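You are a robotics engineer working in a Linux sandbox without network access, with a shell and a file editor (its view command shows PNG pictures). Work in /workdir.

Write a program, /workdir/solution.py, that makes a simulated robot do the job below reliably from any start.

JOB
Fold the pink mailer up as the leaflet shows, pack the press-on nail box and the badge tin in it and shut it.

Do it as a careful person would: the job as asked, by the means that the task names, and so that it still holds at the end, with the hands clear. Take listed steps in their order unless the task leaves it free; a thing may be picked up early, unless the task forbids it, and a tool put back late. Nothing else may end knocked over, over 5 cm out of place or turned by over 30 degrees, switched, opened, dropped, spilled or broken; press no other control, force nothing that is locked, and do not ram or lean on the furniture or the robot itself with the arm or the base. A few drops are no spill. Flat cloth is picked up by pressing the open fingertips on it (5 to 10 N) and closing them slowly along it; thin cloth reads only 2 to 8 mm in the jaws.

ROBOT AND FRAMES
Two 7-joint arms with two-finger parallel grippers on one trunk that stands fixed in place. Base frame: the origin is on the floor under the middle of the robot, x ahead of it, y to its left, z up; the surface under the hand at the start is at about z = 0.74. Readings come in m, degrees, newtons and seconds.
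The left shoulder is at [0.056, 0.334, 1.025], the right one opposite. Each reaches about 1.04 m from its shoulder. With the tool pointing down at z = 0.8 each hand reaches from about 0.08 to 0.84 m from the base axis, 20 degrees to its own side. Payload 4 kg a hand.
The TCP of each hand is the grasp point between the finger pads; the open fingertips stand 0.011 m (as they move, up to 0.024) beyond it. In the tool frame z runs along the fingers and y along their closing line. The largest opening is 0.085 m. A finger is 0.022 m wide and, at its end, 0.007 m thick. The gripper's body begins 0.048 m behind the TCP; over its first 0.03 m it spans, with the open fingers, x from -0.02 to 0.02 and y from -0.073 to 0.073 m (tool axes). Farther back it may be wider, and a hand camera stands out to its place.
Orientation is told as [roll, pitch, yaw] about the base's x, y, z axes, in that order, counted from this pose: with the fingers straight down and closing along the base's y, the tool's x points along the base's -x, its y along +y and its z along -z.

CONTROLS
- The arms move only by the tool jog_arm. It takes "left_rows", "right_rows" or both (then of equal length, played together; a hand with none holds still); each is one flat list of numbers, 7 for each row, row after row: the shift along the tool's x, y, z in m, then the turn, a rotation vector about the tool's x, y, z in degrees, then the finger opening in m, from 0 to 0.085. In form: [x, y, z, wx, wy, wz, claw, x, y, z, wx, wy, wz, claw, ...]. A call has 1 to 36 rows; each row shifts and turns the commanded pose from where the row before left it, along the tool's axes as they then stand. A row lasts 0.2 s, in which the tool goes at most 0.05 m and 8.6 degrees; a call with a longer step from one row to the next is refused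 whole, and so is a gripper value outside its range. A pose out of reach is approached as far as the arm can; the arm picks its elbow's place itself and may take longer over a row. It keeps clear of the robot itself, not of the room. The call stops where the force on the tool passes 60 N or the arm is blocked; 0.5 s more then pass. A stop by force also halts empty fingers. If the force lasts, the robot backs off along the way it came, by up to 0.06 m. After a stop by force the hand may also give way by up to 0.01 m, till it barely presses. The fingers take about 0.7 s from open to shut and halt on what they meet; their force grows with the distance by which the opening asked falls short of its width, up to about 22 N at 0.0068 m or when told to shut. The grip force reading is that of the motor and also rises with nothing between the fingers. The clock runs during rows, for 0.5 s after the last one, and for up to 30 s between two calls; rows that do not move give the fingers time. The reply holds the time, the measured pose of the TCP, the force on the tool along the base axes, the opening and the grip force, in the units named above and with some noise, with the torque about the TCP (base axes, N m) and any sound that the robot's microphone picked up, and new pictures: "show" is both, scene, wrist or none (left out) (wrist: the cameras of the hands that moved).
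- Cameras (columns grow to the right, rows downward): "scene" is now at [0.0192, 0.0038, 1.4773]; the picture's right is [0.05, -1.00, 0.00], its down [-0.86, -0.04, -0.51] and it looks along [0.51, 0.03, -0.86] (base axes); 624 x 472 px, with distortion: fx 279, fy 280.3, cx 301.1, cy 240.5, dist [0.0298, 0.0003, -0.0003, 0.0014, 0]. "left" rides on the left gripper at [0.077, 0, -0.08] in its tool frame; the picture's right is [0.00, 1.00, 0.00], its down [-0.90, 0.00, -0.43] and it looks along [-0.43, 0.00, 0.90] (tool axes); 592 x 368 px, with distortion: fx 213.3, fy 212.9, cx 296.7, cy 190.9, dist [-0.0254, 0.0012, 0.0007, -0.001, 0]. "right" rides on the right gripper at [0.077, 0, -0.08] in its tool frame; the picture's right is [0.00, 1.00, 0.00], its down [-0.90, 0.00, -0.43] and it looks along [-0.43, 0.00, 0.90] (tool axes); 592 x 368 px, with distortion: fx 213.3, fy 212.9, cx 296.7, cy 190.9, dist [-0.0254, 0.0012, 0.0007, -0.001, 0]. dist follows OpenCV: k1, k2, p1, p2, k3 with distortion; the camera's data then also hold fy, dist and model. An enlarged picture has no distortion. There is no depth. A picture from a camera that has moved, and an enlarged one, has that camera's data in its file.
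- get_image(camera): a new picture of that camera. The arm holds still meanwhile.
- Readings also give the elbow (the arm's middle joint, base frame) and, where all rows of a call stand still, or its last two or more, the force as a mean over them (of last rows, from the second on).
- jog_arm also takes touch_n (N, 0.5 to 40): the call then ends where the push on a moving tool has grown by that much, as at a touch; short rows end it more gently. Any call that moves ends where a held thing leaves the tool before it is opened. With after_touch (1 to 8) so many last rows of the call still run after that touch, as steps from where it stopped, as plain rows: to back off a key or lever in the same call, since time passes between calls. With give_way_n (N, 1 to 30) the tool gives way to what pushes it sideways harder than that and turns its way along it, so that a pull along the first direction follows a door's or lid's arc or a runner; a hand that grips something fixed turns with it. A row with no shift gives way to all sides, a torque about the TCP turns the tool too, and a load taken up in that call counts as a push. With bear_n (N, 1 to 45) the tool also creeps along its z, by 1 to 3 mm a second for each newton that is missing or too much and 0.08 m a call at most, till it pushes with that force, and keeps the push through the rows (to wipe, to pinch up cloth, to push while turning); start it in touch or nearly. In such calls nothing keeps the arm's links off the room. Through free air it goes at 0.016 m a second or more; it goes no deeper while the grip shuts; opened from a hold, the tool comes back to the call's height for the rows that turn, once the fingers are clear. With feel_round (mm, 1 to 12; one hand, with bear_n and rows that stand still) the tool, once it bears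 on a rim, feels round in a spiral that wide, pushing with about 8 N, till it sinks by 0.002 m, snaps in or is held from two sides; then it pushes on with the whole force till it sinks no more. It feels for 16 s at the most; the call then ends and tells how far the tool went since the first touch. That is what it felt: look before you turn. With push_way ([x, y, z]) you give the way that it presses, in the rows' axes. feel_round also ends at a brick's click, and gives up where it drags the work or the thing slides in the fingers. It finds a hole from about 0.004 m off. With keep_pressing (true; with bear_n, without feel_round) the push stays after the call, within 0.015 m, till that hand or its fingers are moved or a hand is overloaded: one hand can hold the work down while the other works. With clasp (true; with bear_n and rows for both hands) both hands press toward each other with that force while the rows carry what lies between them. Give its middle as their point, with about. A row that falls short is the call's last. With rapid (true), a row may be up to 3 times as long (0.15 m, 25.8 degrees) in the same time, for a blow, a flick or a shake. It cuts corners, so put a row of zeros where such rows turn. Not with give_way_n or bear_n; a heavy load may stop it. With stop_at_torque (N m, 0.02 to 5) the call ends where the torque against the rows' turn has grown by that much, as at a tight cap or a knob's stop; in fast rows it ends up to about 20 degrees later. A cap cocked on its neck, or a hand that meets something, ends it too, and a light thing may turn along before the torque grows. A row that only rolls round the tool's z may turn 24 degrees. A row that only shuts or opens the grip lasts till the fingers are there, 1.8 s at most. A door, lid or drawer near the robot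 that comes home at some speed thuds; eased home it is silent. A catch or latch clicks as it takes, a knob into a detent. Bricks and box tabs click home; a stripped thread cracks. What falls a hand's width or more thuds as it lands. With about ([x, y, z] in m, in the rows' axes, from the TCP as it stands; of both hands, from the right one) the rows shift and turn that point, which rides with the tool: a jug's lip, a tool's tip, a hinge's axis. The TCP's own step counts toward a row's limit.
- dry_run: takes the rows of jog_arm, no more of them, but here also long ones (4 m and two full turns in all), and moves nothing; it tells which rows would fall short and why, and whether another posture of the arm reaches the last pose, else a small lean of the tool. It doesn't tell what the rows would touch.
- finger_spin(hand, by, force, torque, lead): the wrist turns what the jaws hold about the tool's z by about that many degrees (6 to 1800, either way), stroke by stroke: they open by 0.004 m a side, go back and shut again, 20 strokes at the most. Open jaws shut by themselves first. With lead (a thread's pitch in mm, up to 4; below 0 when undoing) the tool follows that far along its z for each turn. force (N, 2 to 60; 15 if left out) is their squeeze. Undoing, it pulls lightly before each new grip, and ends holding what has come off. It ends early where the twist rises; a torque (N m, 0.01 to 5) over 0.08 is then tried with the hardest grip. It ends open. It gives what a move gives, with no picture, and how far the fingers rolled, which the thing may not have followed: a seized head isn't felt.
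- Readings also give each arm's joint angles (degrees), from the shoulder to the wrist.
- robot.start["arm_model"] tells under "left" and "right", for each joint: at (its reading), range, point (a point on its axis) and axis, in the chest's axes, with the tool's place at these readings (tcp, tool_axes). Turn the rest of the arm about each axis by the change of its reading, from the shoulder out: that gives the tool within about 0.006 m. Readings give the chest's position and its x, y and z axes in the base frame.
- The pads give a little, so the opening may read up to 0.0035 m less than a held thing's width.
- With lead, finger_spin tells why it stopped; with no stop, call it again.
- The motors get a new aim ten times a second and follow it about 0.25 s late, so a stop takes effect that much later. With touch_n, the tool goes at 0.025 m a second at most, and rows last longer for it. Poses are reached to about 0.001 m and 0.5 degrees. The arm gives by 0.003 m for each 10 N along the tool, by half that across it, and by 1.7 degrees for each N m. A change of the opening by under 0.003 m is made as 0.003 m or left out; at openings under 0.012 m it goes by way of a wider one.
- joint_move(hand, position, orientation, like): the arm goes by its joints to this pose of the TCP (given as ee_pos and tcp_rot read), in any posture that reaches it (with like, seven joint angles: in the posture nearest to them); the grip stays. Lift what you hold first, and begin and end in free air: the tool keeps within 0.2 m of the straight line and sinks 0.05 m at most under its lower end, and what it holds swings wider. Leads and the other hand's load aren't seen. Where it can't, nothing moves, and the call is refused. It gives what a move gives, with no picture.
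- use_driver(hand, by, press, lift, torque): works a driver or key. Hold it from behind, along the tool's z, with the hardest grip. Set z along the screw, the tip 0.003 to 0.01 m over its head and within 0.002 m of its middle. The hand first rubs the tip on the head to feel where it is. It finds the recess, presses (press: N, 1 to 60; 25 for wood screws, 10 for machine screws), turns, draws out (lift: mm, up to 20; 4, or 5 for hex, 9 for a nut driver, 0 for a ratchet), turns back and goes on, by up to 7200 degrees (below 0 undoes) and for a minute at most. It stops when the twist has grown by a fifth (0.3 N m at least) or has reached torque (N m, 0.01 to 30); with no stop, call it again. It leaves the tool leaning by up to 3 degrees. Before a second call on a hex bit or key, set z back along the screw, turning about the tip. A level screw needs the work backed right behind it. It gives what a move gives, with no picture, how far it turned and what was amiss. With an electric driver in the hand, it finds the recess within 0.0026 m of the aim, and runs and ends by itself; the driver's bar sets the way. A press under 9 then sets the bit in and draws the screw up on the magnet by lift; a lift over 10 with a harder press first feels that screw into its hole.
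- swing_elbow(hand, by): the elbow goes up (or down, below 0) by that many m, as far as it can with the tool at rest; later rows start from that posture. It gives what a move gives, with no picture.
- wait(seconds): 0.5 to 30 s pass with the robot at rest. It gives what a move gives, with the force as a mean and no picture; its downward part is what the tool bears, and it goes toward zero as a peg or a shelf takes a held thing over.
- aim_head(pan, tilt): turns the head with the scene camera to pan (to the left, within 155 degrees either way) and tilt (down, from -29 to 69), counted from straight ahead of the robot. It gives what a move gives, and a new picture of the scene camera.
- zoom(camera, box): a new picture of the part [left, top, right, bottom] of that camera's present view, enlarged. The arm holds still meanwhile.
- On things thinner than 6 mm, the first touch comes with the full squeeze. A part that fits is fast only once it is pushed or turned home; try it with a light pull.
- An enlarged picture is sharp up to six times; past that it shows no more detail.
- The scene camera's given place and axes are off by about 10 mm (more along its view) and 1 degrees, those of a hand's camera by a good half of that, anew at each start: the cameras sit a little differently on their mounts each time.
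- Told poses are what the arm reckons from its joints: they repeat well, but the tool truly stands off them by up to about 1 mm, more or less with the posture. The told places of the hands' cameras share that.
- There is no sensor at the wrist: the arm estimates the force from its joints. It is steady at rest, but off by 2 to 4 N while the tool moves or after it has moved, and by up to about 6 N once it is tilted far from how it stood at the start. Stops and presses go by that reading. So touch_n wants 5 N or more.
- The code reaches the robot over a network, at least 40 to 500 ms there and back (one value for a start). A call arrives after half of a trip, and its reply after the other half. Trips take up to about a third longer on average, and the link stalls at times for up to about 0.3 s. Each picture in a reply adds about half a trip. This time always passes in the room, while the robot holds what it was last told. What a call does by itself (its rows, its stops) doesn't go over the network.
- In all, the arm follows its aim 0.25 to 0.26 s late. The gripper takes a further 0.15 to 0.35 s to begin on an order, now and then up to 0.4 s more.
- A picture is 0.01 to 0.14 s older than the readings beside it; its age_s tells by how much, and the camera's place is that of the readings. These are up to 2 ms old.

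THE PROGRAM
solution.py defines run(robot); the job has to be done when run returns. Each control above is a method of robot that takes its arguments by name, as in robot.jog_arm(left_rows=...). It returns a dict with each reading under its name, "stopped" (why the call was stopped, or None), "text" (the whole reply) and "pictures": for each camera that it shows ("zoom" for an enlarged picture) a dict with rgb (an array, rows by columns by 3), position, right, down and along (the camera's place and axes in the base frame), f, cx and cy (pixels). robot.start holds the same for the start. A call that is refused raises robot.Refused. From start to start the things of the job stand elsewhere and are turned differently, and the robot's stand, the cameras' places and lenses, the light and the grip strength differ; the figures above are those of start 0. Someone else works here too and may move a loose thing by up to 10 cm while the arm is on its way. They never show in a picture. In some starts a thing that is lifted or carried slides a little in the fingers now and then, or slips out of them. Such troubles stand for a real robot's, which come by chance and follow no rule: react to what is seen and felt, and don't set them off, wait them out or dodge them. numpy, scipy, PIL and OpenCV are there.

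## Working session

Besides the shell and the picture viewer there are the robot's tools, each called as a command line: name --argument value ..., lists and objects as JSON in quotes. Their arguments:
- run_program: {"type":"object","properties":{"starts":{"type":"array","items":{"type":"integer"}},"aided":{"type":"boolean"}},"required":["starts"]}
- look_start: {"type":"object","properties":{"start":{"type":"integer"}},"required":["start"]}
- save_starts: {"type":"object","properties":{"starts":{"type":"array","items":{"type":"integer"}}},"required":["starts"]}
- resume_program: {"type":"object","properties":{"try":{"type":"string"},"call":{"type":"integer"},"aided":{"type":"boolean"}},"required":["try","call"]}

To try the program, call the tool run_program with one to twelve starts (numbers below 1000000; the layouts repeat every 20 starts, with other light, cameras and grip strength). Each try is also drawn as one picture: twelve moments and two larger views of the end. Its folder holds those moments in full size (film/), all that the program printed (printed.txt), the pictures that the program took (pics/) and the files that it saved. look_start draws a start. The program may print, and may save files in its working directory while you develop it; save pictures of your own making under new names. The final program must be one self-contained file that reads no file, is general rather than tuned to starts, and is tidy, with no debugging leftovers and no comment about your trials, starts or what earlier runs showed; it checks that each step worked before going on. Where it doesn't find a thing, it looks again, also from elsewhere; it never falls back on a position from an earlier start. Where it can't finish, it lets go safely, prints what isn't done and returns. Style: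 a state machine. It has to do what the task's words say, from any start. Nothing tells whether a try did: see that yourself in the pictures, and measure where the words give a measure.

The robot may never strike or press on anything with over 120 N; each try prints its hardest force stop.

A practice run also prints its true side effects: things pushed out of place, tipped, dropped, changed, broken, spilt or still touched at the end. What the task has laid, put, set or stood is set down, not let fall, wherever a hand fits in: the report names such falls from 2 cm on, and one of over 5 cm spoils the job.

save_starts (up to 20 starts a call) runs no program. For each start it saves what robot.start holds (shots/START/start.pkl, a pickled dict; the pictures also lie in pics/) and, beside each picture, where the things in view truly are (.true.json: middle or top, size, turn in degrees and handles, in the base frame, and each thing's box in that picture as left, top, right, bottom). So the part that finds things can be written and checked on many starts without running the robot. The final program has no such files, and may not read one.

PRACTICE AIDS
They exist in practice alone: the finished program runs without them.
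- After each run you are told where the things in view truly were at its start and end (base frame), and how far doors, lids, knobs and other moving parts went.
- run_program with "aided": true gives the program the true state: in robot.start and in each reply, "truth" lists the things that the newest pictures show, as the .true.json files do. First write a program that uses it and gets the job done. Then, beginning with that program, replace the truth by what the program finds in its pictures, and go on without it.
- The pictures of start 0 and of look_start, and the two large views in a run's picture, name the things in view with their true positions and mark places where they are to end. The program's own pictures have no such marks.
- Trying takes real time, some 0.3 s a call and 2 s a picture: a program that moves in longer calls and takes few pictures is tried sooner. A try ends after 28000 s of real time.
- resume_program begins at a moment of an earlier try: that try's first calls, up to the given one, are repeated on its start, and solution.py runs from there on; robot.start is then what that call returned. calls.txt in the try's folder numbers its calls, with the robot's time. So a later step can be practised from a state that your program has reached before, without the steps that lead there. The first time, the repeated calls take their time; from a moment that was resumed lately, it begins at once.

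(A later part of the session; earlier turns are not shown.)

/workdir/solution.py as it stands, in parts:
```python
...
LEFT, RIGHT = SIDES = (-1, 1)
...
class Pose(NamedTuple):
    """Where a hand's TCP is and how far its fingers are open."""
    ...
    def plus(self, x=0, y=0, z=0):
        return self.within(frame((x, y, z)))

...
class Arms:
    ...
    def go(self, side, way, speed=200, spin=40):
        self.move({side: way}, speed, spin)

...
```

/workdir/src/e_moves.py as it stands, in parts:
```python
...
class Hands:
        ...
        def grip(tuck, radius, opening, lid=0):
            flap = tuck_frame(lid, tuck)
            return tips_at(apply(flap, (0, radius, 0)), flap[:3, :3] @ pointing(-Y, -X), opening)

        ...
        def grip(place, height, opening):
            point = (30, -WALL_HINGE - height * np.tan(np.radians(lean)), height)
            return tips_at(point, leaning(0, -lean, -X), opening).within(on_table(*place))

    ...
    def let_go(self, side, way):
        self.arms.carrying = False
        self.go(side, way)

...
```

```bash
cd /workdir; cat src/c_arms.py src/d_eyes.py
```

```text
# ---------------------------------------------------------------- arms

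FINGERS_DOWN = np.diag([-1.0, 1.0, -1.0])
FINGER_HALF_WIDTH, FINGER_THICKNESS = 11, 7
ROW_SECONDS, ROWS_PER_CALL = 0.2, 36
HOME_JOINTS = [-75, 36, -93, 108, 37, 78, 62]


class Pose(NamedTuple):
    """Where a hand's TCP is and how far its fingers are open."""
    tcp: np.ndarray
    opening: float

    def plus(self, x=0, y=0, z=0):
        return self.within(frame((x, y, z)))

    def within(self, parent):
        return Pose(parent @ self.tcp, self.opening)


def pointing(along, camera):
    """Tool axes with the fingers along one direction and the camera toward another."""
    along = unit(along)
    camera = unit(camera - along * (camera @ along))
    return np.column_stack([camera, np.cross(along, camera), along])


def leaning(to_x=0, to_y=0, camera=-Y):
    """Tool axes with the fingers down and the wrist leaning toward +x and +y."""
    return pointing(-vec(np.tan(np.radians(to_x)), np.tan(np.radians(to_y)), 1), camera)


def tips_at(point, axes, opening=0):
    """The pose with the middle of the fingertips, which advance as they shut, at a point."""
    beyond_tcp = np.sqrt(57.5 ** 2 - (opening / 2 - 5.5) ** 2) - 33
    return Pose(frame(vec(*point) - axes[:, 2] * beyond_tcp, axes), opening)


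def touching(point, normal, axes):
    """The pose in which the shut fingertips just meet a face when they move along its normal."""
    reach = FINGER_HALF_WIDTH * abs(axes[:, 0] @ normal) + FINGER_THICKNESS * abs(axes[:, 1] @ normal)
    return tips_at(vec(*point) - normal * reach, axes)


HOME = {side: tips_at((380, -side * 420, 232), leaning(camera=side * Y)) for side in SIDES}


class Arms:
    """Moves both hands through poses given in the frame `work`, and remembers the way back."""

    def __init__(self, robot):
        self.robot = robot
        self.readings = robot.start
        self.work = frame()
        self.aim = {side: Pose(self.measured(side), np.clip(self.opening(side), 0, 85)) for side in SIDES}
        self.trail = []
        self.clicks = 0
        self.carrying = False

    def measured(self, side):
        name = SIDE_NAME[side]
        turned = Rotation.from_euler("xyz", self.readings[name + "_tcp_rot"], degrees=True)
        return frame(from_base(self.readings[name + "_ee_pos"]), turned.as_matrix() @ FINGERS_DOWN)

    def opening(self, side):
        return self.readings[SIDE_NAME[side] + "_opening"] * 1000

    def lag(self, side):
        """How far the hand is pushed off its aim, along the work axes."""
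        return (self.measured(side) - self.aim[side].tcp)[:3, 3] @ self.work[:3, :3]

    def note(self, reply):
        self.readings = reply
        self.clicks += bool(re.search(r"heard:.*click", reply["text"]))
        return reply

    def wait(self, seconds):
        self.note(self.robot.wait(seconds=seconds))

    def go(self, side, way, speed=200, spin=40):
        self.move({side: way}, speed, spin)

    def move(self, ways, speed=200, spin=40):
        """Take each hand through its poses; a plain number in place of a pose is an opening."""
        self.play({side: self.rows(side, way, speed, spin) for side, way in ways.items()})

    def rows(self, side, way, speed, spin):
        """One pose in the table frame for each row of the way."""
        rows = [self.aim[side]]
        for goal in way:
            last = rows[-1]
            goal = goal.within(self.work) if isinstance(goal, Pose) else Pose(last.tcp, goal)
            shift = (goal.tcp - last.tcp)[:3, 3]
            axis = Rotation.from_matrix(last.tcp[:3, :3].T @ goal.tcp[:3, :3]).as_rotvec(degrees=True)
            angle = np.linalg.norm(axis)
            count = max(1, int(np.ceil(max(np.linalg.norm(shift) / speed, angle / spin) / ROW_SECONDS - 1e-6)))
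            for part in np.arange(1, count + 1) / count:
                tcp = frame(last.tcp[:3, 3] + shift * part, last.tcp[:3, :3] @ turn(axis, angle * part))
                rows.append(Pose(tcp, last.opening + (goal.opening - last.opening) * part))
        return rows[1:]

    def play(self, rows):
        """Send rows to the robot, and take them up again where a flap sliding off the fingers stops them."""
        count = max(map(len, rows.values()))
        rows = {side: poses + poses[-1:] * (count - len(poses)) for side, poses in rows.items()}
        done = 0
        while done < count:
            before = dict(self.aim)
            batch = {side: poses[done:done + ROWS_PER_CALL] for side, poses in rows.items()}
            stop = self.send(batch)
            row = re.search(r"row (\d+)", stop or "")
            played = int(row[1]) if row else ROWS_PER_CALL
            self.trail.append({side: [before[side], *poses[:played - 1]] for side, poses in batch.items()})
            done += played
            if row and "left the tool" in stop and not self.carrying:
                stop = self.send({side: [batch[side][played - 1] if side in batch else before[side]]
                                  for side in SIDES})
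            if stop:
                raise StepFailed(stop)

    def send(self, rows):
        """One call of jog_arm; gives the reason why it fell short, if it did."""
        numbers = {}
        for side, poses in rows.items():
            flat = numbers[SIDE_NAME[side] + "_rows"] = []
            for last, pose in zip([self.aim[side], *poses], poses):
                step = np.linalg.inv(last.tcp) @ pose.tcp
                turned = Rotation.from_matrix(step[:3, :3]).as_rotvec(degrees=True)
                flat += [*(step[:3, 3] / 1000).tolist(), *turned.tolist(), round(float(pose.opening) / 1000, 5)]
        reply = self.note(self.robot.jog_arm(**numbers))
        self.aim.update({side: poses[-1] for side, poses in rows.items()})
        stop = reply["stopped"] or ("a pose was out of reach" if "out of reach" in reply["text"] else None)
        if stop:
            for side in SIDES if reply["stopped"] else rows:
                self.aim[side] = Pose(self.measured(side), self.aim[side].opening)
        return stop

    def back_out(self):
        """Leave the work the way the hands came, as far as that goes, then upward."""
        self.work, self.carrying = frame(), False
        for batch in self.trail[::-1]:
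            with suppress(StepFailed):
                self.move({side: poses[::-1] for side, poses in batch.items()})
        self.trail = []
        self.move({side: [pose.plus(z=max(0, 140 - pose.tcp[2, 3]))] for side, pose in self.aim.items()})

    def go_home(self):
        """Bring both hands out of the head camera's view, with the arms in their usual posture."""
        self.work = frame()
        away = [side for side in SIDES if not np.allclose(self.aim[side].tcp, HOME[side].tcp, atol=3)]
        if away:
            self.move({side: [HOME[side]] for side in away}, speed=240)
        for side in away:
            self.take_posture(side)
        self.trail = []

    def take_posture(self, side):
        name, home = SIDE_NAME[side], HOME[side].tcp
        if np.abs(np.subtract(self.readings[name + "_joint angles"], HOME_JOINTS)).max() > 12:
            angles = Rotation.from_matrix(home[:3, :3] @ FINGERS_DOWN).as_euler("xyz", degrees=True)
            self.note(self.robot.joint_move(hand=name, position=((home[:3, 3] + TABLE_TOP) / 1000).tolist(),
                                            orientation=angles.tolist(), like=HOME_JOINTS))
            self.aim[side] = Pose(self.measured(side), self.aim[side].opening)

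    def get_ready(self):
        """Go home from any posture: aside first, where the arms have room to swing round."""
        self.work = frame()
        with suppress(StepFailed):
            self.move({side: [Pose(frame(HOME[side].tcp[:3, 3], self.aim[side].tcp[:3, :3]), 0)] for side in SIDES})
        for side in SIDES:
            self.take_posture(side)
        self.go_home()


# ---------------------------------------------------------------- looking

class Eyes:
    """Looks with the head while the hands are at home, and with the hands where the head sees too little."""

    def __init__(self, robot, arms):
        self.robot, self.arms = robot, arms
        self.errors = {camera: np.zeros(6) for camera in ("scene", *SIDE_NAME.values())}
        self.head = None
        self.head_sees = True
        self.watched = None

    def aim_head(self):
        self.head = View(self.robot.aim_head(pan=0, tilt=57)["pictures"]["scene"], "scene", self.errors["scene"])

    def enlarge(self, points):
        """The head's view of these points."""
        size = vec(*self.head.pink.shape[::-1])
        pixels = self.head.project(points, self.errors["scene"]).reshape(-1, 2)
        middle, half = (pixels.max(axis=0) + pixels.min(axis=0)) / 2, size * np.max(np.ptp(pixels, axis=0) / size) / 2
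        box = np.clip([middle - half, middle + half], 0, size - 1).astype(int).ravel().tolist()
        return View(self.robot.zoom(camera="scene", box=box)["pictures"]["zoom"], "scene", self.errors["scene"])

    def from_hands(self, poses):
        self.arms.move({side: [pose] for side, pose in poses.items()})
        self.arms.wait(0.5)
        cameras = [SIDE_NAME[side] for side in poses]
        return [View(self.robot.get_image(camera=name)["pictures"][name], name, self.errors[name]) for name in cameras]

    def from_lookout(self, x, y, sides=SIDES, out=190):
        """Views of a place from the raised hands, which go home again."""
        self.arms.work = on_table(np.clip(x, 400, 500), np.clip(y, -80, 80), -90)
        views = self.from_hands({side: tips_at((side * out, -60, 215), leaning(side * 38, 0, -side * X), 85)
                                 for side in sides})
        self.arms.go_home()
        return views

    def viewpoints(self, points):
        """Ever further looks at these points, each as a list of views."""
        if self.head_sees:
            for margin in (25, 130):
                yield [self.enlarge(around(points, margin))]
        yield self.from_lookout(*points.mean(axis=0)[:2])

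    def find_blank(self):
        """The flat blank anywhere on the table, roughly."""
        for views in self.viewpoints(vec((250, -420, 0), (800, 420, 0))):
            for view in views:
                blank = fit_mailer([view], search_mailer([view], Mailer(vec(520, 0, 0), {}), 250, 180))
                if agreement([view], fit_mailer([view], blank, calibrate=True)) > 0.65:
                    return blank
        raise StepFailed("the flat mailer was not found")

    def calibrate(self, blank):
        """Find the blank's true place and each camera's error from views of it with the wrists turned."""
        views = [self.enlarge(around(blank.points(), 50))]
        x, y, _ = apply(blank.frame, BLANK_MIDDLE)
        for side in SIDES:
            self.arms.work = on_table(min(x, 560), y, -90)
            for spot, swing in (((side * 40, 50), 70), ((side * 90, 0), 0), ((side * 40, -50), -70)):
                axes = leaning(camera=turn(Z, side * swing) @ (-side * X))
                views += self.from_hands({side: tips_at((*spot, 140), axes)})
            self.arms.go_home()
        reaches = (35, 25, 15, 9, 5, 3, 2, 2)
        views = [view for view in views if agreement([view], fit_mailer([view], blank, (), True, reaches)) > 0.65]
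        if len(views) < 3:
            raise StepFailed("the hand cameras did not see the flat mailer")
        for view in views:
            view.error = np.zeros(6)
        blank = fit_mailer(views, blank, (), True, reaches)
        if min(agreement([view], blank) for view in views) < 0.55:
            raise StepFailed("the views of the flat mailer disagree")
        self.errors.update({view.camera: view.error for view in views})
        self.head_sees = views[0].camera == "scene" and agreement(views[:1], blank) > 0.8
        return blank

    def find_span(self, blank):
        return free_span(next(self.viewpoints(vec((150, -300, 0), (900, 300, 0)))), blank)

    def find_mailer(self, last, hoped):
        points = np.r_[last.points(), last.folded(hoped).points()]
        for views in self.viewpoints(points):
            mailer = track_mailer(views, last, hoped)
            if mailer:
                return mailer
        raise StepFailed("the mailer was not found")

    def find_items(self, names, mailer, span):
        """The places of these items on the table."""
        low, high = (span[0] - 20, -650), (span[1] + 50, 650)
        found = {}
        for view in self.item_views(mailer, low, high):
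            for name in set(names) - set(found):
                place = find_on_table(name, view, mailer, low, high)
                if place is not None:
                    found[name] = place
            if len(found) == len(names):
                return found
        raise StepFailed(f"the {' and the '.join(set(names) - set(found))} could not be found")

    def item_views(self, mailer, low, high):
        if self.head_sees:
            yield self.enlarge(vec((350, low[1], 0), (350, high[1], 0), (high[0], 0, 0), (low[0], 0, 0)))
        for side in SIDES:
            view, = self.from_hands({side: tips_at((470, -side * 330, 230), leaning(0, -side * 15, side * Y), 85)})
            self.arms.go_home()
            yield view
        yield from self.from_lookout(*mailer.place[:2])

    def find_packed(self, name, mailer):
        """An item's place in the mailer frame, or None if it isn't seen in the mailer."""
        for views in self.viewpoints(mailer.points()):
            for view in views:
                place = find_in_mailer(name, view, mailer)
                if place is not None:
                    return vec(*apply(np.linalg.inv(mailer.frame), (*place[:2], 0))[:2], place[2] - mailer.place[2])
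        return None

    def watch(self, mailer):
        """Remember how the mailer looks before the hands set out."""
        points = around(mailer.points(), 40)
        self.watched = (points, self.enlarge(points).pink) if self.head_sees else None

    def check_unmoved(self):
        """Fail if there is pink now where the table was: arms only ever hide pink."""
        if self.watched:
            points, before = self.watched
            level = 0.7 * np.median(before[before > TINT])
            gained = cv2.erode(np.uint8((before < 0) & (self.enlarge(points).pink > level)), np.ones((3, 3)))
            if gained.sum() > 0.02 * np.sum(before > TINT):
                raise StepFailed("the mailer was moved")
```

```bash
cd /workdir; cat src/e_moves.py
```

```text
# ---------------------------------------------------------------- handiwork

class Flap:
    """A flap that lies on the table, and poses of an open hand with a finger's side against its far edge."""

    def __init__(self, hinge, outward, length, camera, opening):
        self.hinge, self.outward, self.length = vec(*hinge, HALF_CARD), outward, length
        self.along = np.cross(Z, outward)
        self.axes, self.opening = leaning(camera=camera), opening

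    def underside(self, angle, radius):
        return self.hinge + turn(self.along, -angle) @ (self.outward * radius - HALF_CARD * Z)

    def contact(self, point, aside=0, up=0, yaw=0, roll=0, lean=0):
        """The pose in which the hand's near side meets a point, so far aside of and above its fingertips."""
        tilt = turn(Z, yaw) @ turn(self.along, lean) @ turn(self.outward, roll)
        on_hand = -FINGER_HALF_WIDTH * self.outward + aside * self.along + up * Z
        return tips_at(point + aside * self.along - tilt @ on_hand, tilt @ self.axes, self.opening)

    def prise(self, press, height):
        """One finger drags the edge up, and the hand rolls so that the other gets below it."""
        finger = self.opening / 2 + FINGER_THICKNESS
        roll = np.degrees(np.arcsin(height / 2 / finger))
        edge = self.underside(0, self.length - press)
        return [self.contact(edge - 1.5 * Z, finger, yaw=3),
                self.contact(edge + (height + 0.5) * Z, finger, yaw=3, roll=roll),
                self.contact(edge + (height + 0.5) * Z, -finger, height, yaw=-3, roll=roll),
                self.contact(edge + (height + 1.5) * Z, -finger, height, yaw=-3),
                self.contact(edge + (height + 2) * Z, 0, height)]

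    def push(self, angle, overlap, lean, press=0):
        """Hold the flap at an angle, with the fingers reaching so far past its edge."""
        if angle + lean < 90:
            return self.contact(self.underside(angle, self.length - press), up=overlap, lean=lean)
        return self.contact(self.underside(angle, self.length - overlap), lean=lean)


def beside(side):
    return tips_at((side * 260, -20, 200), leaning(side * 20))


def lid_frame(angle):
    return frame((0, WALL_HINGE, WALL_HEIGHT + HALF_CARD), turn(X, 90 + angle))


def tuck_frame(lid, tuck):
    return lid_frame(lid) @ frame((0, LID_DEPTH, 0), turn(X, tuck))


def back_ear_axes(side, to_back):
    return leaning(side * 45, to_back, turn(Z, -side * 60) @ -Y)


class Hands:
    """The motions of the job. All begin with the hands at home; the folds are given in the mailer frame."""

    def __init__(self, arms, eyes):
        self.arms, self.eyes = arms, eyes
        self.go = arms.go

    @contextmanager
    def pinned(self, side, spot, axes, via=()):
        """Press the card onto the table with one hand while the other works."""
        pose = touching((*spot, CARD), -Z, axes)
        way = [beside(side), *via, pose.plus(z=70)]
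        self.arms.move({side: way, -side: [beside(-side)]})
        self.eyes.check_unmoved()
        self.go(side, [pose.plus(z=6)])
        self.go(side, [pose.plus(z=-17)], speed=40)
        self.eyes.check_unmoved()
        yield
        self.arms.move({side: way[::-1], -side: [beside(-side)]})

    def pinned_inside(self, side):
        axes = leaning(side * 14, -11)
        via = [tips_at((side * 160, -20, 130), axes), tips_at((side * 50, 0, 110), axes)]
        return self.pinned(side, (side * 24, 6), leaning(side * 10, -11), via)

    def raise_flap(self, side, flap, angle, press, height, stages, speed):
        """Get behind a flap that stands at an angle, and push it through stages of Flap.push."""
        if angle < 8:
            start = flap.prise(press, height)[0]
            off = start.plus(*flap.outward * (press + 10))
            self.go(side, [off.plus(z=70), off.plus(z=6)])
            self.go(side, [off, start.plus(*flap.outward * -2)], speed=20)
            felt = self.arms.lag(side) @ flap.outward - 2 - press
            if felt > 6:
                raise StepFailed("the flap's edge was not felt where it was seen")
            flap.hinge += flap.outward * felt
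            way = flap.prise(press, height)
            self.go(side, way[:1])
            self.go(side, way[1:2], speed=20, spin=15)
            self.go(side, way[2:], speed=20, spin=15)
        else:
            stages = [stage for stage in stages if stage[0] > angle - 15]
            off = flap.push(*stages[0]).plus(*flap.outward * 20)
            self.go(side, [off.plus(z=70), off])
        first = [flap.push(*stage) for stage in stages if stage[0] <= 35]
        if first:
            self.go(side, first, speed=speed - 20, spin=20)
        self.go(side, [flap.push(*stage) for stage in stages[len(first):]], speed=speed)

    def fold_front_wall(self, folds):
        flap = Flap((0, -WALL_HINGE), -Y, 57.8, -Y, 46)
        stages = [(10, 4, 8, 4.5), (16, 4, 20, 4), (25, 4, 25, 3), (35, 5, 25, 2)]
        stages += [(a, np.interp(a, [35, 65], [5, 12]), np.interp(a, [65, 110], [25, 10])) for a in range(45, 156, 10)]
        with self.pinned(RIGHT, (0, 28), leaning(25, 40, -X)):
            self.raise_flap(LEFT, flap, folds.get("front wall", 0), 4.3, 4, stages, 60)
            self.arms.wait(5)
            back = [flap.push(*stage) for stage in stages[::-1] if stage[0] >= 75]
            self.go(LEFT, back + [back[-1].plus(y=-10), back[-1].plus(y=-10, z=50)])

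    def raise_lid(self, folds):
        flap = Flap((15, WALL_HINGE), Y, 209.8, -Y, 56)
        stages = [(a, np.interp(a, [8, 30, 75, 85, 100, 150], [20, 15, 12, 16, 20, 22]), 0,
                   np.interp(a, [8, 20], [2.5, 1])) for a in range(10, 146, 5)]
        with self.pinned(RIGHT, (118, -12), leaning(60, 0, -X)):
            self.raise_flap(LEFT, flap, folds.get("back wall", 0), 3.7, 20, stages, 80)
            self.arms.wait(2)
            back = [flap.push(*stage) for stage in stages[::-1] if stage[0] >= 85]
            self.go(LEFT, back + [back[-1].plus(y=30, z=10), back[-1].plus(y=30, z=50), back[-1].plus(-200, 30, 50)])

    def fold_back_wall(self, _folds):
        flap = Flap((0, WALL_HINGE), Y, WALL_HEIGHT, Y, 46)
        way_in = [tips_at((-200, 120, 245), leaning(-20, 0, X)), tips_at((0, 135, 240), leaning(0, 5, X), 46),
                  flap.contact(vec(0, 122, 205), lean=8), flap.contact(vec(0, 95, 45), lean=42)]
        way = [flap.push(a, 12, max(10, 120 - a)) for a in range(75, 156, 10)]
        with self.pinned(RIGHT, (118, -12), leaning(60, 0, -X)):
            self.go(LEFT, way_in)
            self.go(LEFT, way, speed=60)
            self.arms.wait(5)
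            self.go(LEFT, (way_in + way)[::-1])

    def fold_ear(self, _folds, side, end):
        def push(angle, radius=37):
            wall = 86 + np.interp(angle, [-25, 0, 15, 60, 90, 160], [-8, -5, 5, 3, 0, -7])
            ear = turn(X, end * (wall - 90)) @ turn(Z, -side * end * angle)
            normal = ear @ (-end * Y)
            if end == FRONT:
                height, axes = 11.4, leaning(side * 18, np.interp(angle, [30, 130], [-12, 4]))
            else:
                height, axes = 15.4, back_ear_axes(side, np.interp(angle, [30, 130], [0, -12]))
            point = vec(side * EAR_HINGE, end * WALL_HINGE, height) + ear[:, 0] * side * radius * [1, 1, 0]
            return touching(point - HALF_CARD * normal, normal, axes)

        way = [push(angle) for angle in (-38, -10, 15, 40, 60, 80, 100, 120, 140, 160 + 2 * end)]
        with self.pinned_inside(-side):
            self.go(side, [way[0].plus(side * 50, 0, 70), way[0].plus(side * 40, 0, 10), way[0]])
            self.go(side, way, speed=60)
            self.arms.wait(4)
            self.go(side, way[-2:4:-1] + [push(60, 40), push(60, 40).plus(side * 50, 0, 70)], speed=100)

    def square_walls(self, _folds):
        """Folding the ears leaves the walls leaning outward: push them upright again."""
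        front = touching((78, -WALL_HINGE, 30), Y, leaning(18, -12))
        back = touching((105, 47, 115), -Y, back_ear_axes(RIGHT, 0))
        with self.pinned_inside(LEFT):
            for way in ([front.plus(45, -25, 70), front.plus(45, -25), front.plus(y=-25), front],
                        [beside(RIGHT), back.plus(70, 70), back.plus(y=70), back]):
                self.go(RIGHT, way[:-1])
                self.go(RIGHT, way[-1:], speed=80)
                self.go(RIGHT, way[-2::-1])

    def raise_side_wall(self, folds, side):
        flap = Flap((side * SIDE_HINGE, 0), side * X, 120.1, -side * X, 46)
        stages = [(12, 12, 15, 2.5), (18, 12, 30, 2), (25, 12, 40, 1), (40, 15, 45), (50, 18, 45),
                  (60, 30, 45), (70, 70, 45), (80, 78, 45), (93, 78, 45)]
        with self.pinned_inside(-side):
            self.raise_flap(side, flap, folds.get(f"{SIDE_NAME[side]} outer wall", 0), 4, 12, stages, 60)
            self.arms.wait(3)
            off = flap.push(45, 78, 55)
            self.go(side, [flap.push(70, 78, 45), off, off.plus(side * 60), off.plus(side * 90, 0, 40)], speed=100)

    def roll_side_wall(self, _folds, side):
        """Roll the wall over the ears and pinch its two layers together, till its tab clicks into the floor."""
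        def inner_tip(x, z, lean=0, opening=0):
            axes = leaning(side * lean, -8)
            return tips_at(vec(side * x, -5, z) + axes[:, 1] * np.sign(axes[0, 1]) * side * opening / 2, axes, opening)

        def through(*stages):
            return [inner_tip(*stage) for stage in stages]

        with self.pinned_inside(-side):
            self.go(side, through((220, 110, 20, 45), (195, 75, 20, 45)))
            clicks = self.arms.clicks
            self.go(side, through((170, 72, 20, 45), (140, 85, 20, 45), (105, 100, 20, 45), (80, 97, 20, 45),
                                  (62, 85, 20, 45), (50, 62, 20, 50)), speed=60)
            for _ in range(3):
                self.go(side, through((48, 38, 20, 51), (56, 24, 17, 41), (65, 15, 12, 31)), speed=40)
                self.go(side, through((76, 13, 5, 19), (86, 14, 0, 8), (90, 14)) + [0, 0], speed=10)
                self.go(side, [8, 8, 8, inner_tip(86, 3, 0, 8)], speed=20)
                self.go(side, [inner_tip(80, 8, 0, 20), 20, 20, 20], speed=80)
                if self.arms.clicks > clicks:
                    break
                self.go(side, through((65, 15, 12, 31), (56, 24, 17, 41)), speed=40)
            self.go(side, through((78, 75, 0, 24), (88, 100, 0, 24)), speed=80)
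        if self.arms.clicks == clicks:
            self.arms.trail.clear()
            raise StepFailed("the tab did not click")

    def fold_wing(self, folds, side):
        def push(angle):
            lid = lid_frame(np.interp(angle, [-10, 12, 60, 90, 160], [0, 7, 4, 0, -7]))
            wing = lid @ frame((side * WING_HINGE, 46, 0), turn(Y, -side * angle))
            axes = leaning(side * 18, np.interp(angle, [20, 130], [8, -20]))
            return touching(apply(wing, (side * 42, 0, -HALF_CARD)), wing[:3, 2], axes)

        farthest = 172 if folds.get(f"{SIDE_NAME[side]} wing", 0) > 60 else 163
        way = [push(angle) for angle in (-25, -5, 15, 40, 60, 80, 100, 120, 140, 152, farthest)]
        axes = leaning(-side * 10, -14)
        via = [tips_at((-side * 160, -60, 130), axes), tips_at((-side * 30, -50, 100), axes)]
        with self.pinned(-side, (-side * 24, -5), axes, via):
            self.go(side, [way[0].plus(side * 70, -60, 70), way[0].plus(side * 60, 0, 10), way[0]])
            self.go(side, way, speed=60)
            self.arms.wait(5)
            self.go(side, way[:4:-1] + [push(65), push(65).plus(side * 50, 0, 50)], speed=100)

    def fold_tuck_flap(self, _folds):
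        def grip(tuck, radius, opening, lid=0):
            flap = tuck_frame(lid, tuck)
            return tips_at(apply(flap, (0, radius, 0)), flap[:3, :3] @ pointing(-Y, -X), opening)

        self.go(RIGHT, [grip(0, 80, 50).plus(150, -50), grip(0, 80, 50)])
        self.eyes.check_unmoved()
        self.go(RIGHT, [grip(0, 16, 50), grip(0, 16, 4), 4, 4])
        self.go(RIGHT, [grip(angle, 16, 4, 8) for angle in range(15, 96, 10)], speed=60)
        self.arms.wait(3)
        self.go(RIGHT, [grip(angle, 16, 4, (angle - 55) / 5) for angle in range(85, 54, -10)]
                + [grip(55, 16, 30), 30, grip(55, 75, 30), grip(55, 75, 30).plus(150, 0, 20)])

    def shut_lid(self, _folds):
        """Squeeze the tuck flap under the lid, lead it in behind the front wall and press the lid home."""
        def squeeze(lid, tuck, radius=36, lean=0, opening=None):
            on_flap = apply(tuck_frame(lid, tuck), (0, radius, -HALF_CARD))
            normal, hinge = lid_frame(lid)[:3, 2:].T
            across = turn(X, lean) @ Y
            opening = opening or min(((hinge - on_flap) @ normal - HALF_CARD) / (normal @ across), 70)
            return tips_at(on_flap + across * opening / 2, leaning(0, -lean, -X), opening)

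        def press(lid, opening=55):
            axes = leaning(0, np.interp(lid, [70, 85], [-27, 8]), -X)
            on_lid = apply(lid_frame(lid), (0, 68, -HALF_CARD))
            return tips_at(on_lid - axes[:, 1] * np.sign(axes[1, 1]) * opening / 2, axes, opening)

        backstop = touching((-30, 53.4, 25), -Y, leaning(-55, 25))
        way = [beside(LEFT), backstop.plus(-140, -20, 80), backstop.plus(-100, 25, 40), backstop.plus(y=20)]
        astride = squeeze(0, 55, opening=50)
        self.arms.move({LEFT: way[:2], RIGHT: [astride.plus(150, 0, 50), astride.plus(z=40)]})
        self.eyes.check_unmoved()
        self.go(LEFT, way[2:])
        self.go(LEFT, [backstop], speed=40)
        self.go(RIGHT, [astride.plus(0, 3, 6)])
        self.go(RIGHT, [squeeze(10, 70, opening=50), squeeze(18, 88, opening=46), squeeze(25, 105),
                        squeeze(33, 120, lean=5), squeeze(42, 126, lean=12), squeeze(52, 126, lean=20)], speed=50)
        self.go(RIGHT, [squeeze(62, 126, 34, 27), squeeze(70, 122, 30, 27)], speed=30)
        self.go(RIGHT, [press(72, 58), press(80), press(85), press(88)], speed=30)
        self.go(RIGHT, [press(90).plus(z=-7)], speed=20)
        self.arms.wait(2)
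        self.go(RIGHT, [press(90).plus(z=60)], speed=50)
        self.arms.move({LEFT: way[::-1], RIGHT: [beside(RIGHT)]})

    def drag_blank(self, middle, shift, swing):
        """Slide and turn the flat blank under the fingertips of both hands."""
        def fingers(part, height):
            place = frame(middle + shift * part, turn(Z, swing * (part - 0.5) - 90))
            return {side: touching((side * 85, 0, CARD + height), -Z, leaning(side * 18)).within(place) for side in SIDES}

        def move(stages, **pace):
            self.arms.move({side: [fingers(*stage)[side] for stage in stages] for side in SIDES}, **pace)

        move([(0, 50)])
        self.eyes.check_unmoved()
        move([(0, 5)])
        move([(0, -4)], speed=40)
        move([(part, -4) for part in np.linspace(0, 1, 13)[1:]], speed=80)
        move([(1, 60)])

    def slide_mailer(self, mailer, goal):
        """Take the mailer by its front wall and slide it to another place."""
        lean = 90 - mailer.folds["front wall"]

        def grip(place, height, opening):
            point = (30, -WALL_HINGE - height * np.tan(np.radians(lean)), height)
            return tips_at(point, leaning(0, -lean, -X), opening).within(on_table(*place))

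        self.go(RIGHT, [grip(mailer.place, 110, 30).plus(y=-170, z=40), grip(mailer.place, 110, 30)])
        self.eyes.check_unmoved()
        self.go(RIGHT, [grip(mailer.place, 27, 30), 0])
        self.go(RIGHT, [grip(goal, 27, 0)], speed=80)
        self.go(RIGHT, [30, 30, grip(goal, 110, 30), grip(goal, 110, 30).plus(y=-170, z=40)])

    @contextmanager
    def holding(self, side, name, place, mailer):
        """Pick an item up across its width, after a close look; gives the pose of the grip."""
        def grip(height, opening):
            easiest = -90 - side * 65
            yaw = easiest + wrap(place[2] - 90 - easiest, 180) if name == "nail box" else -90 - side * 40
            return tips_at((0, 0, height), leaning(0, -15), opening).within(on_table(*place[:2], yaw))

        view, = self.eyes.from_hands({side: grip(70, 85)})
        seen = find_on_table(name, view, mailer, place[:2] - 160, place[:2] + 160)
        if seen is None:
            raise StepFailed(f"the {name} is not under the hand")
        place = seen
        self.go(side, [grip(45, 85)])
        self.go(side, [grip(8, 85)], speed=60)
        if self.arms.lag(side)[2] > 3:
            raise StepFailed(f"the fingers came down on the {name}")
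        self.go(side, [60, 51, 51])
        if not 51.8 < self.arms.opening(side) < 58:
            raise StepFailed(f"the {name} was not gripped")
        self.arms.carrying = True
        try:
            yield grip(8, 51)
        finally:
            self.arms.trail.clear()

    def let_go(self, side, way):
        self.arms.carrying = False
        self.go(side, way)

    def move_aside(self, side, name, place, mailer, distance):
        with self.holding(side, name, place, mailer) as grip:
            goal = grip.plus(y=-side * distance - grip.tcp[1, 3])
            self.go(side, [grip.plus(z=4), goal.plus(z=4), goal], speed=100)
            self.let_go(side, [80, 80, Pose(goal.tcp, 80).plus(z=70)])

    def pack(self, side, name, place, mailer):
        """Carry an item low to the mailer, in over the front wall and down onto this side of the floor."""
        def at(x, y, z, opening=51, lean=10):
            return tips_at((side * x, y, z), leaning(-side * lean, -15), opening)

        with self.holding(side, name, place, mailer) as grip:
            self.go(side, [grip.plus(z=15)], speed=80)
            self.arms.work = mailer.frame
            self.go(side, [at(190, -60, 23, lean=0)])
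            self.eyes.check_unmoved()
            self.go(side, [at(150, -70, 90), at(20, -70, 90)])
        self.go(side, [at(20, 3, 85)])
        self.go(side, [at(22, 3, 45), at(36, 3, 25), at(36, 3, 15.5)], speed=50)
        self.let_go(side, [62, 62, 62, at(32, 3, 40, 62), at(20, -10, 90, 62), at(20, -70, 110, 62), beside(side)])
```

```bash
cd /workdir; cat src/f_job.py; cat dev/trace.py dev/spy.py
```

```text
# ---------------------------------------------------------------- the leaflet's steps

class Fold(NamedTuple):
    """A motion, the angles at which it should leave creases, and the least that will do."""
    name: str
    motion: Callable
    leaves: dict
    least: dict
    station: str = "middle"


def leaflet():
    steps = [
        Fold("fold the front wall", Hands.fold_front_wall,
             {"front wall": 85, "left front ear": -14, "right front ear": -14}, {"front wall": 77}, "start"),
        Fold("raise the lid", Hands.raise_lid, {"back wall": 76, "lid": 0}, {"back wall": 68}, "near"),
        Fold("fold the back wall", Hands.fold_back_wall,
             {"back wall": 85, "left back ear": -8, "right back ear": -8}, {"back wall": 79}, "near"),
    ]
    for side, name in SIDE_NAME.items():
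        for end in ENDS:
            ear = f"{name} {END_NAME[end]} ear"
            steps.append(Fold(f"fold the {ear}", partial(Hands.fold_ear, side=side, end=end), {ear: 88}, {ear: 75}))
    steps.append(Fold("square the walls", Hands.square_walls,
                      {"front wall": 86, "back wall": 86}, {"front wall": 82, "back wall": 82}))
    for side, name in SIDE_NAME.items():
        wall = f"{name} outer wall"
        steps.append(Fold(f"raise the {name} wall", partial(Hands.raise_side_wall, side=side), {wall: 49}, {wall: 42}))
    for side, name in SIDE_NAME.items():
        parts = [f"{name} {part}" for part in ("outer wall", "wall top", "inner wall", "front ear", "back ear")]
        steps.append(Fold(f"roll the {name} wall in", partial(Hands.roll_side_wall, side=side),
                          dict.fromkeys(parts, 90), {parts[0]: 84}))
    for side, name in SIDE_NAME.items():
        wing = f"{name} wing"
        steps.append(Fold(f"fold the {wing}", partial(Hands.fold_wing, side=side), {wing: 95}, {wing: 87}))
    return steps + [
        Fold("fold the tuck flap", Hands.fold_tuck_flap, {"tuck flap": 51}, {"tuck flap": 40}),
        Fold("shut the lid", Hands.shut_lid, {"lid": 90, "tuck flap": 90, "left wing": 95, "right wing": 95}, {"lid": 80}),
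    ]


STEPS_AFTER_PACKING = 2


# ---------------------------------------------------------------- the state machine

class State(Enum):
    SURVEY = auto()
    CHOOSE = auto()
    CLEAR = auto()
    PLACE = auto()
    FOLD = auto()
    PACK = auto()
    RECOVER = auto()
    DONE = auto()
    GIVE_UP = auto()


TRIES = 4
MOST_STATES = 160
WORK_HALF_WIDTH = 262
DRAG_YIELD = 0.75


class Job:
    """Each state's method does its work, checks the result and gives the next state."""

    def __init__(self, robot):
        self.robot = robot
        self.arms = Arms(robot)
        self.eyes = Eyes(robot, self.arms)
        self.hands = Hands(self.arms, self.eyes)
        self.steps = leaflet()
        self.loose = dict.fromkeys(ITEM_FINDERS)
        self.hand_for = {}
        self.mailer = self.span = None

    def run(self):
        handlers = {State.SURVEY: self.survey, State.CHOOSE: self.choose, State.CLEAR: self.clear,
                    State.PLACE: self.place, State.FOLD: self.fold, State.PACK: self.pack, State.RECOVER: self.recover}
        state, failures = State.SURVEY, Counter()
        for _ in range(MOST_STATES):
            if state not in handlers:
                break
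            try:
                state = handlers[state]()
            except (StepFailed, self.robot.Refused) as trouble:
                print(f"{state.name}: {trouble}")
                stage = (state, len(self.steps), len(self.loose))
                failures[stage] += 1
                state = State.RECOVER if failures[stage] < TRIES else State.GIVE_UP
        if state is State.DONE:
            print("The mailer is folded, packed and shut.")
        else:
            self.give_up()

    def survey(self):
        self.arms.get_ready()
        self.eyes.aim_head()
        blank = self.eyes.calibrate(self.eyes.find_blank())
        self.span = self.eyes.find_span(blank)
        self.mailer = blank
        return State.CHOOSE

    def choose(self):
        if not self.steps:
            return State.DONE
        if self.loose:
            self.loose = self.eyes.find_items(self.loose, self.mailer, self.span)
            self.hand_for = self.hand_for or dict(zip(sorted(self.loose, key=lambda name: -self.loose[name][1]), SIDES))
        if self.items_in_the_way():
            return State.CLEAR
        if not self.at_station():
            return State.PLACE
        return State.PACK if self.loose and len(self.steps) == STEPS_AFTER_PACKING else State.FOLD

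    def clear(self):
        name = self.items_in_the_way()[0]
        distance = WORK_HALF_WIDTH + ITEM_RADIUS[name] + 25
        self.hands.move_aside(self.hand_for[name], name, self.loose[name], self.mailer, distance)
        self.look()
        return State.CHOOSE

    def place(self):
        before, goal = self.mailer, self.station()
        self.eyes.watch(before)
        if before.folds.get("front wall", 0) > 70:
            self.hands.slide_mailer(before, goal)
        else:
            self.hands.drag_blank(*self.next_drag(goal))
        self.look()
        if np.abs(self.mailer.points() - before.points()).max() < 4:
            raise StepFailed("the mailer did not follow the hands")
        return State.CHOOSE

    def fold(self):
        step = self.steps[0]
        self.eyes.watch(self.mailer)
        self.arms.work = self.mailer.frame
        step.motion(self.hands, self.mailer.folds)
        self.look(step.leaves)
        for crease, least in step.least.items():
            if self.mailer.folds[crease] < least:
                raise StepFailed(f"the {crease} stands at only {self.mailer.folds[crease]:.0f} degrees")
        self.steps.pop(0)
        return State.CHOOSE

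    def pack(self):
        name = min(self.loose, key=list(ITEM_FINDERS).index)
        self.eyes.watch(self.mailer)
        self.hands.pack(self.hand_for[name], name, self.loose[name], self.mailer)
        self.look()
        if self.eyes.find_packed(name, self.mailer) is None:
            raise StepFailed(f"the {name} is not in the mailer")
        del self.loose[name]
        return State.CHOOSE

    def recover(self):
        self.arms.back_out()
        if self.mailer is None:
            return State.SURVEY
        self.look(self.steps[0].leaves)
        return State.CHOOSE

    def give_up(self):
        with suppress(StepFailed, self.robot.Refused):
            self.arms.back_out()
            self.arms.go_home()
        undone = [step.name for step in self.steps] + [f"pack the {name}" for name in self.loose]
        print("Not done: " + ", ".join(undone) + ".")

    def look(self, hoped=None):
        self.arms.go_home()
        self.mailer = self.eyes.find_mailer(self.mailer, hoped or {})

    def items_in_the_way(self):
        spread_out = any(self.mailer.folds.get(f"{name} wall top", 0) < 45 for name in SIDE_NAME.values())
        return [name for name, place in self.loose.items()
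                if spread_out and abs(place[1]) < WORK_HALF_WIDTH + ITEM_RADIUS[name]]

    def station(self):
        """Where the next step wants the mailer: near enough to reach behind it, and on the table."""
        edge, far = self.span
        return {"start": vec(edge + 150, 0, -90),
                "near": vec(max(edge + 35, min(400, far - 335)), 10, -84),
                "middle": vec(max(445, edge + 120), 0, -90)}[self.steps[0].station]

    def at_station(self):
        slack = (15, 40, 8) if self.steps[0].station == "start" else (12, 15, 5)
        return np.all(np.abs(wrap(self.station() - self.mailer.place)) < slack)

    def next_drag(self, goal):
        """The blank's middle, and the hands' next shift and swing; big turns are made well clear of the leaflet."""
        middle = apply(self.mailer.frame, BLANK_MIDDLE)
        swing = wrap(goal[2] - self.mailer.place[2])
        to_turning_spot = vec(self.span[0] + 145, 0, 0) - middle
        if abs(swing) < 20:
            shift = apply(on_table(*goal), BLANK_MIDDLE) - middle
        else:
            shift, swing = to_turning_spot, swing * (np.linalg.norm(to_turning_spot) < 35)
        shift = unit(shift) * min(np.linalg.norm(shift), 130)
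        return middle, shift / DRAG_YIELD, np.clip(swing / DRAG_YIELD, -70, 70)


def run(robot):
    Job(robot).run()
def _ab(n): return ''.join(w[0] for w in n.replace('pink mailer ','').replace('lid wing','wing').split()).upper()
_PIV={'front wall':(0,-51.5),'back wall':(0,51.5),'left outer wall':(-93.2,0),'right outer wall':(93.2,0)}
def _trace(cls,name,after):
    f=getattr(cls,name)
    def g(self,*a,**k):
        r=f(self,*a,**k); after(self,r,*a); return r
    setattr(cls,name,g)
def _look(job,r,hoped=None):
    m=job.mailer; T=SPY.fresh; tr={_ab(t['name']):t['now'] for t in T if 'now' in t}; e=''
    P=[(_PIV[t['name'][12:]],t['pivot']) for t in T if t['name'][12:] in _PIV]+[((0,0),t['centre']) for t in T if t['name']=='pink mailer']
    if P: e=m.place-least_squares(lambda p:np.r_[np.ravel([(apply(on_table(*p),(*a,0))-from_base(b))[:2] for a,b in P]),1e-3*(p-m.place)],m.place).x
    show=dict.fromkeys(['front wall','back wall','lid',*(hoped or [])])
    log('  look',SPY.n,SPY.t,m.place,'err',e,' '.join(f"{_ab(n)}={m.folds[n]:.0f}"+(f"/{tr[_ab(n)]:.0f}" if _ab(n) in tr else '') for n in show if n in m.folds),'ag %.2f %.2f'%(agreement(_V[0],m),agreement(_V[0],m,hoped or PANELS)),*_N); _N.clear()
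    with open('looks.pkl','ab') as f: pickle.dump((SPY.n,tuple(m),dict(job.eyes.errors),job.span,len(job.steps),job.loose,job.hand_for,job.eyes.head_sees),f)
    if type(SPY.r).__name__=='Sim': SPY.r.snap(str(SPY.n)); log('     hits',SPY.r.say())
import pickle
_V=[None]; _N=[]; _tm=track_mailer
def track_mailer(views,*a): _V[0]=views; r=_tm(views,*a); r or log('   track failed',SPY.n); return r
_trace(Job,'look',_look)
_trace(Job,'survey',lambda j,r:log('survey',SPY.t,j.mailer.place,np.array(j.span),j.eyes.head_sees))
_trace(Job,'choose',lambda j,r:log(SPY.n,r.name,j.steps[0].name if r is State.FOLD else list(j.loose.values()) if r.name in('CLEAR','PACK') else ''))
_trace(Eyes,'find_packed',lambda j,r,n,m:log('  packed',n,r,[apply(np.linalg.inv(m.frame),from_base(t['centre'])) for t in SPY.fresh if n in t['name']]))
_trace(Arms,'lag',lambda j,r,s:_N.append('lag%s'%r))
_trace(Arms,'opening',lambda j,r,s:_N.append('o%.1f'%r))
def print(*a): builtins.print(*a); log('PRINT',SPY.n,*a)
def run(robot):
    global SPY
    SPY=Spy(robot); job=Job(SPY)
    if 'setup' in globals(): setup(job)
    job.run()


# ---- development only
import builtins, json
np.set_printoptions(precision=1, suppress=True, linewidth=200)
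def log(*a):
    with open('log.txt', 'a') as f: builtins.print(*a, file=f)
class Spy:
    def __init__(s, r):
        s.r = r; s.start = r.start; s.Refused = r.Refused; s.T = {}; s.n = 0; s.t = 0; s.keep('start', r.start)
    def keep(s, name, r):
        s.t = r.get('t', s.t); s.fresh = r.get('truth') or getattr(s, 'fresh', [])
        for t in r.get('truth') or []: s.T[t['name'].replace('pink mailer ', '')] = t
        with open('calls.jsonl', 'a') as f:
            builtins.print(json.dumps(dict({k: v for k, v in r.items() if k not in ('pictures', 'text', 'arm_model', 'M')}, call=name, n=s.n), default=lambda o: np.asarray(o).tolist()), file=f)
        extra = [l for l in r.get('text', '').split('\n') if not l.startswith(('t:', 'left_', 'right_', 'chest', 'head', 'stopped', 'stops so', 'left joints', 'right joints'))]
        if name in ('jog_arm', 'joint_move', 'wait') and (extra or r['stopped']): log('   !!', s.n, s.t, name, r['stopped'], extra)
    def __getattr__(s, name):
        if name == 'fresh': raise AttributeError
        def call(**kw):
            s.n += 1
            try: r = getattr(s.r, name)(**kw)
            except s.Refused as e: log('   REFUSED', name, e); raise
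            s.keep(name, r); return r
        return call
```

```bash
cd /workdir; grep -n -i "grip" runs/028_start8/log.txt | head; grep -n -i "grip" runs/026_start8/log.txt | head; grep -n "def pick" -A25 dev/st.py | head -60; cat sim/go2.py
```

```text
19:grip t=428.8 left tip [-0.  -0.1  7.1] err [-0.1  0.1 -1.5] [-0.1 -0.2  0.2] F [-1.8 -0.5  1.4] o 0.0544
25:grip t=447.6 right tip [0.5 0.3 7.7] err [ 0.5  0.5 -0.7] [-0.1 -0.   0.2] F [ 0.3 -0.1  1.4] o 0.0532
33:LOOK grip 473.1 BW=90 FW=89 LBE=89 LFE=89 LIW=85 LLW=102 LOW=90 LWT=94 RBE=89 RLW=100 |-0 -0 1 y-89.0 t0
import sys,os,time,traceback,glob
os.environ['OMP_NUM_THREADS']='1'; os.environ['OPENBLAS_NUM_THREADS']='1'
sys.path.insert(0,'/workdir/sim'); from cam import *
k=int(sys.argv[1]); files=sorted(glob.glob('/workdir/src/*.py'))+['/workdir/dev/spy.py','/workdir/dev/trace.py']+[a for a in sys.argv[2:] if a.endswith('.py')]
src=''.join(open(a).read() for a in files); kw=eval('dict('+','.join(a for a in sys.argv[2:] if not a.endswith('.py'))+')')
d=f'/tmp/loc/{k}'; os.makedirs(d,exist_ok=True); os.chdir(d); os.system('rm -f *'); open('prog.py','w').write(src)
g={'__name__':'__main__'}; exec(compile(src,d+'/prog.py','exec'),g); extra={a:kw.pop(a) for a in('blind','shove') if a in kw}
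r=Sim(**{**layout(k),**g.get('SIM',{}),**kw}); r.__dict__.update(extra); t=time.time()
try: g['run'](r)
except Exception: traceback.print_exc()
r.save(); print(open('log.txt').read()); print('wall',round(time.time()-t),'robot',round(r.d.time),'clicks',r.click)
```

```bash
cd /workdir; python - <<'E'
import re
p='src/e_moves.py'; s=open(p).read()
s=s.replace("self.go(side, [60, 51, 51])","self.go(side, [grip(8, 70), grip(8, 60), grip(8, 51), 51, 51], speed=25)")
s=s.replace("self.go(RIGHT, [grip(mailer.place, 27, 30), 0])","self.go(RIGHT, [grip(mailer.place, 27, 30), grip(mailer.place, 27, 0), 0, 0])")
s=s.replace("self.let_go(side, [80, 80, Pose(goal.tcp, 80).plus(z=70)])","self.let_go(side, [70, 70, 70, Pose(goal.tcp, 70).plus(z=70)])")
open(p,'w').write(s)
E
cat src/*.py dev/spy.py dev/trace.py > solution.py; ls src; (python sim/go2.py 16 > /tmp/o16.txt 2>&1 &  python sim/go2.py 9 > /tmp/o9.txt 2>&1; wait); cut -c1-220 /tmp/o16.txt | head -60; tail -22 /tmp/o16.txt | cut -c1-250
```

```text
a_geom.py
b_model.py
b_vision.py
b_vision2.py
c_arms.py
d_eyes.py
e_moves.py
f_job.py
PLACE: the mailer was not found
RECOVER: the mailer was not found
RECOVER: the mailer was not found
RECOVER: the mailer was not found
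RECOVER: the mailer was not found
Not done: fold the front wall, raise the lid, fold the back wall, fold the left front ear, fold the left back ear, fold the right front ear, fold the right back ear, square the walls, raise the left wall, raise the right
survey 27.9 [654.9  43.6 108.5] [367. 805.] True
28 PLACE 
  look 37 39.3 [515.1   2.5 108.4] err [ 0.2  0.  -0. ]  ag 0.95 0.95 o84.2 o84.2
     hits B/l_apad:9 BW/r_bpad:13 LBE/r_bpad:4
38 PLACE 
   track failed 48
   track failed 49
   track failed 54
PRINT 54 PLACE: the mailer was not found
   track failed 56
   track failed 57
   track failed 62
PRINT 62 RECOVER: the mailer was not found
   track failed 64
   track failed 65
   track failed 70
PRINT 70 RECOVER: the mailer was not found
   track failed 72
   track failed 73
   track failed 78
PRINT 78 RECOVER: the mailer was not found
   track failed 80
   track failed 81
   track failed 86
PRINT 86 RECOVER: the mailer was not found
PRINT 87 Not done: fold the front wall, raise the lid, fold the back wall, fold the left front ear, fold the left back ear, fold the right front ear, fold the right back ear, square the walls, raise the left wall, raise 

wall 53 robot 77 clicks set()
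   track failed 49
   track failed 54
PRINT 54 PLACE: the mailer was not found
   track failed 56
   track failed 57
   track failed 62
PRINT 62 RECOVER: the mailer was not found
   track failed 64
   track failed 65
   track failed 70
PRINT 70 RECOVER: the mailer was not found
   track failed 72
   track failed 73
   track failed 78
PRINT 78 RECOVER: the mailer was not found
   track failed 80
   track failed 81
   track failed 86
PRINT 86 RECOVER: the mailer was not found
PRINT 87 Not done: fold the front wall, raise the lid, fold the back wall, fold the left front ear, fold the left back ear, fold the right front ear, fold the right back ear, square the walls, raise the left wall, raise the right wall, roll the left 

wall 53 robot 77 clicks set()
```

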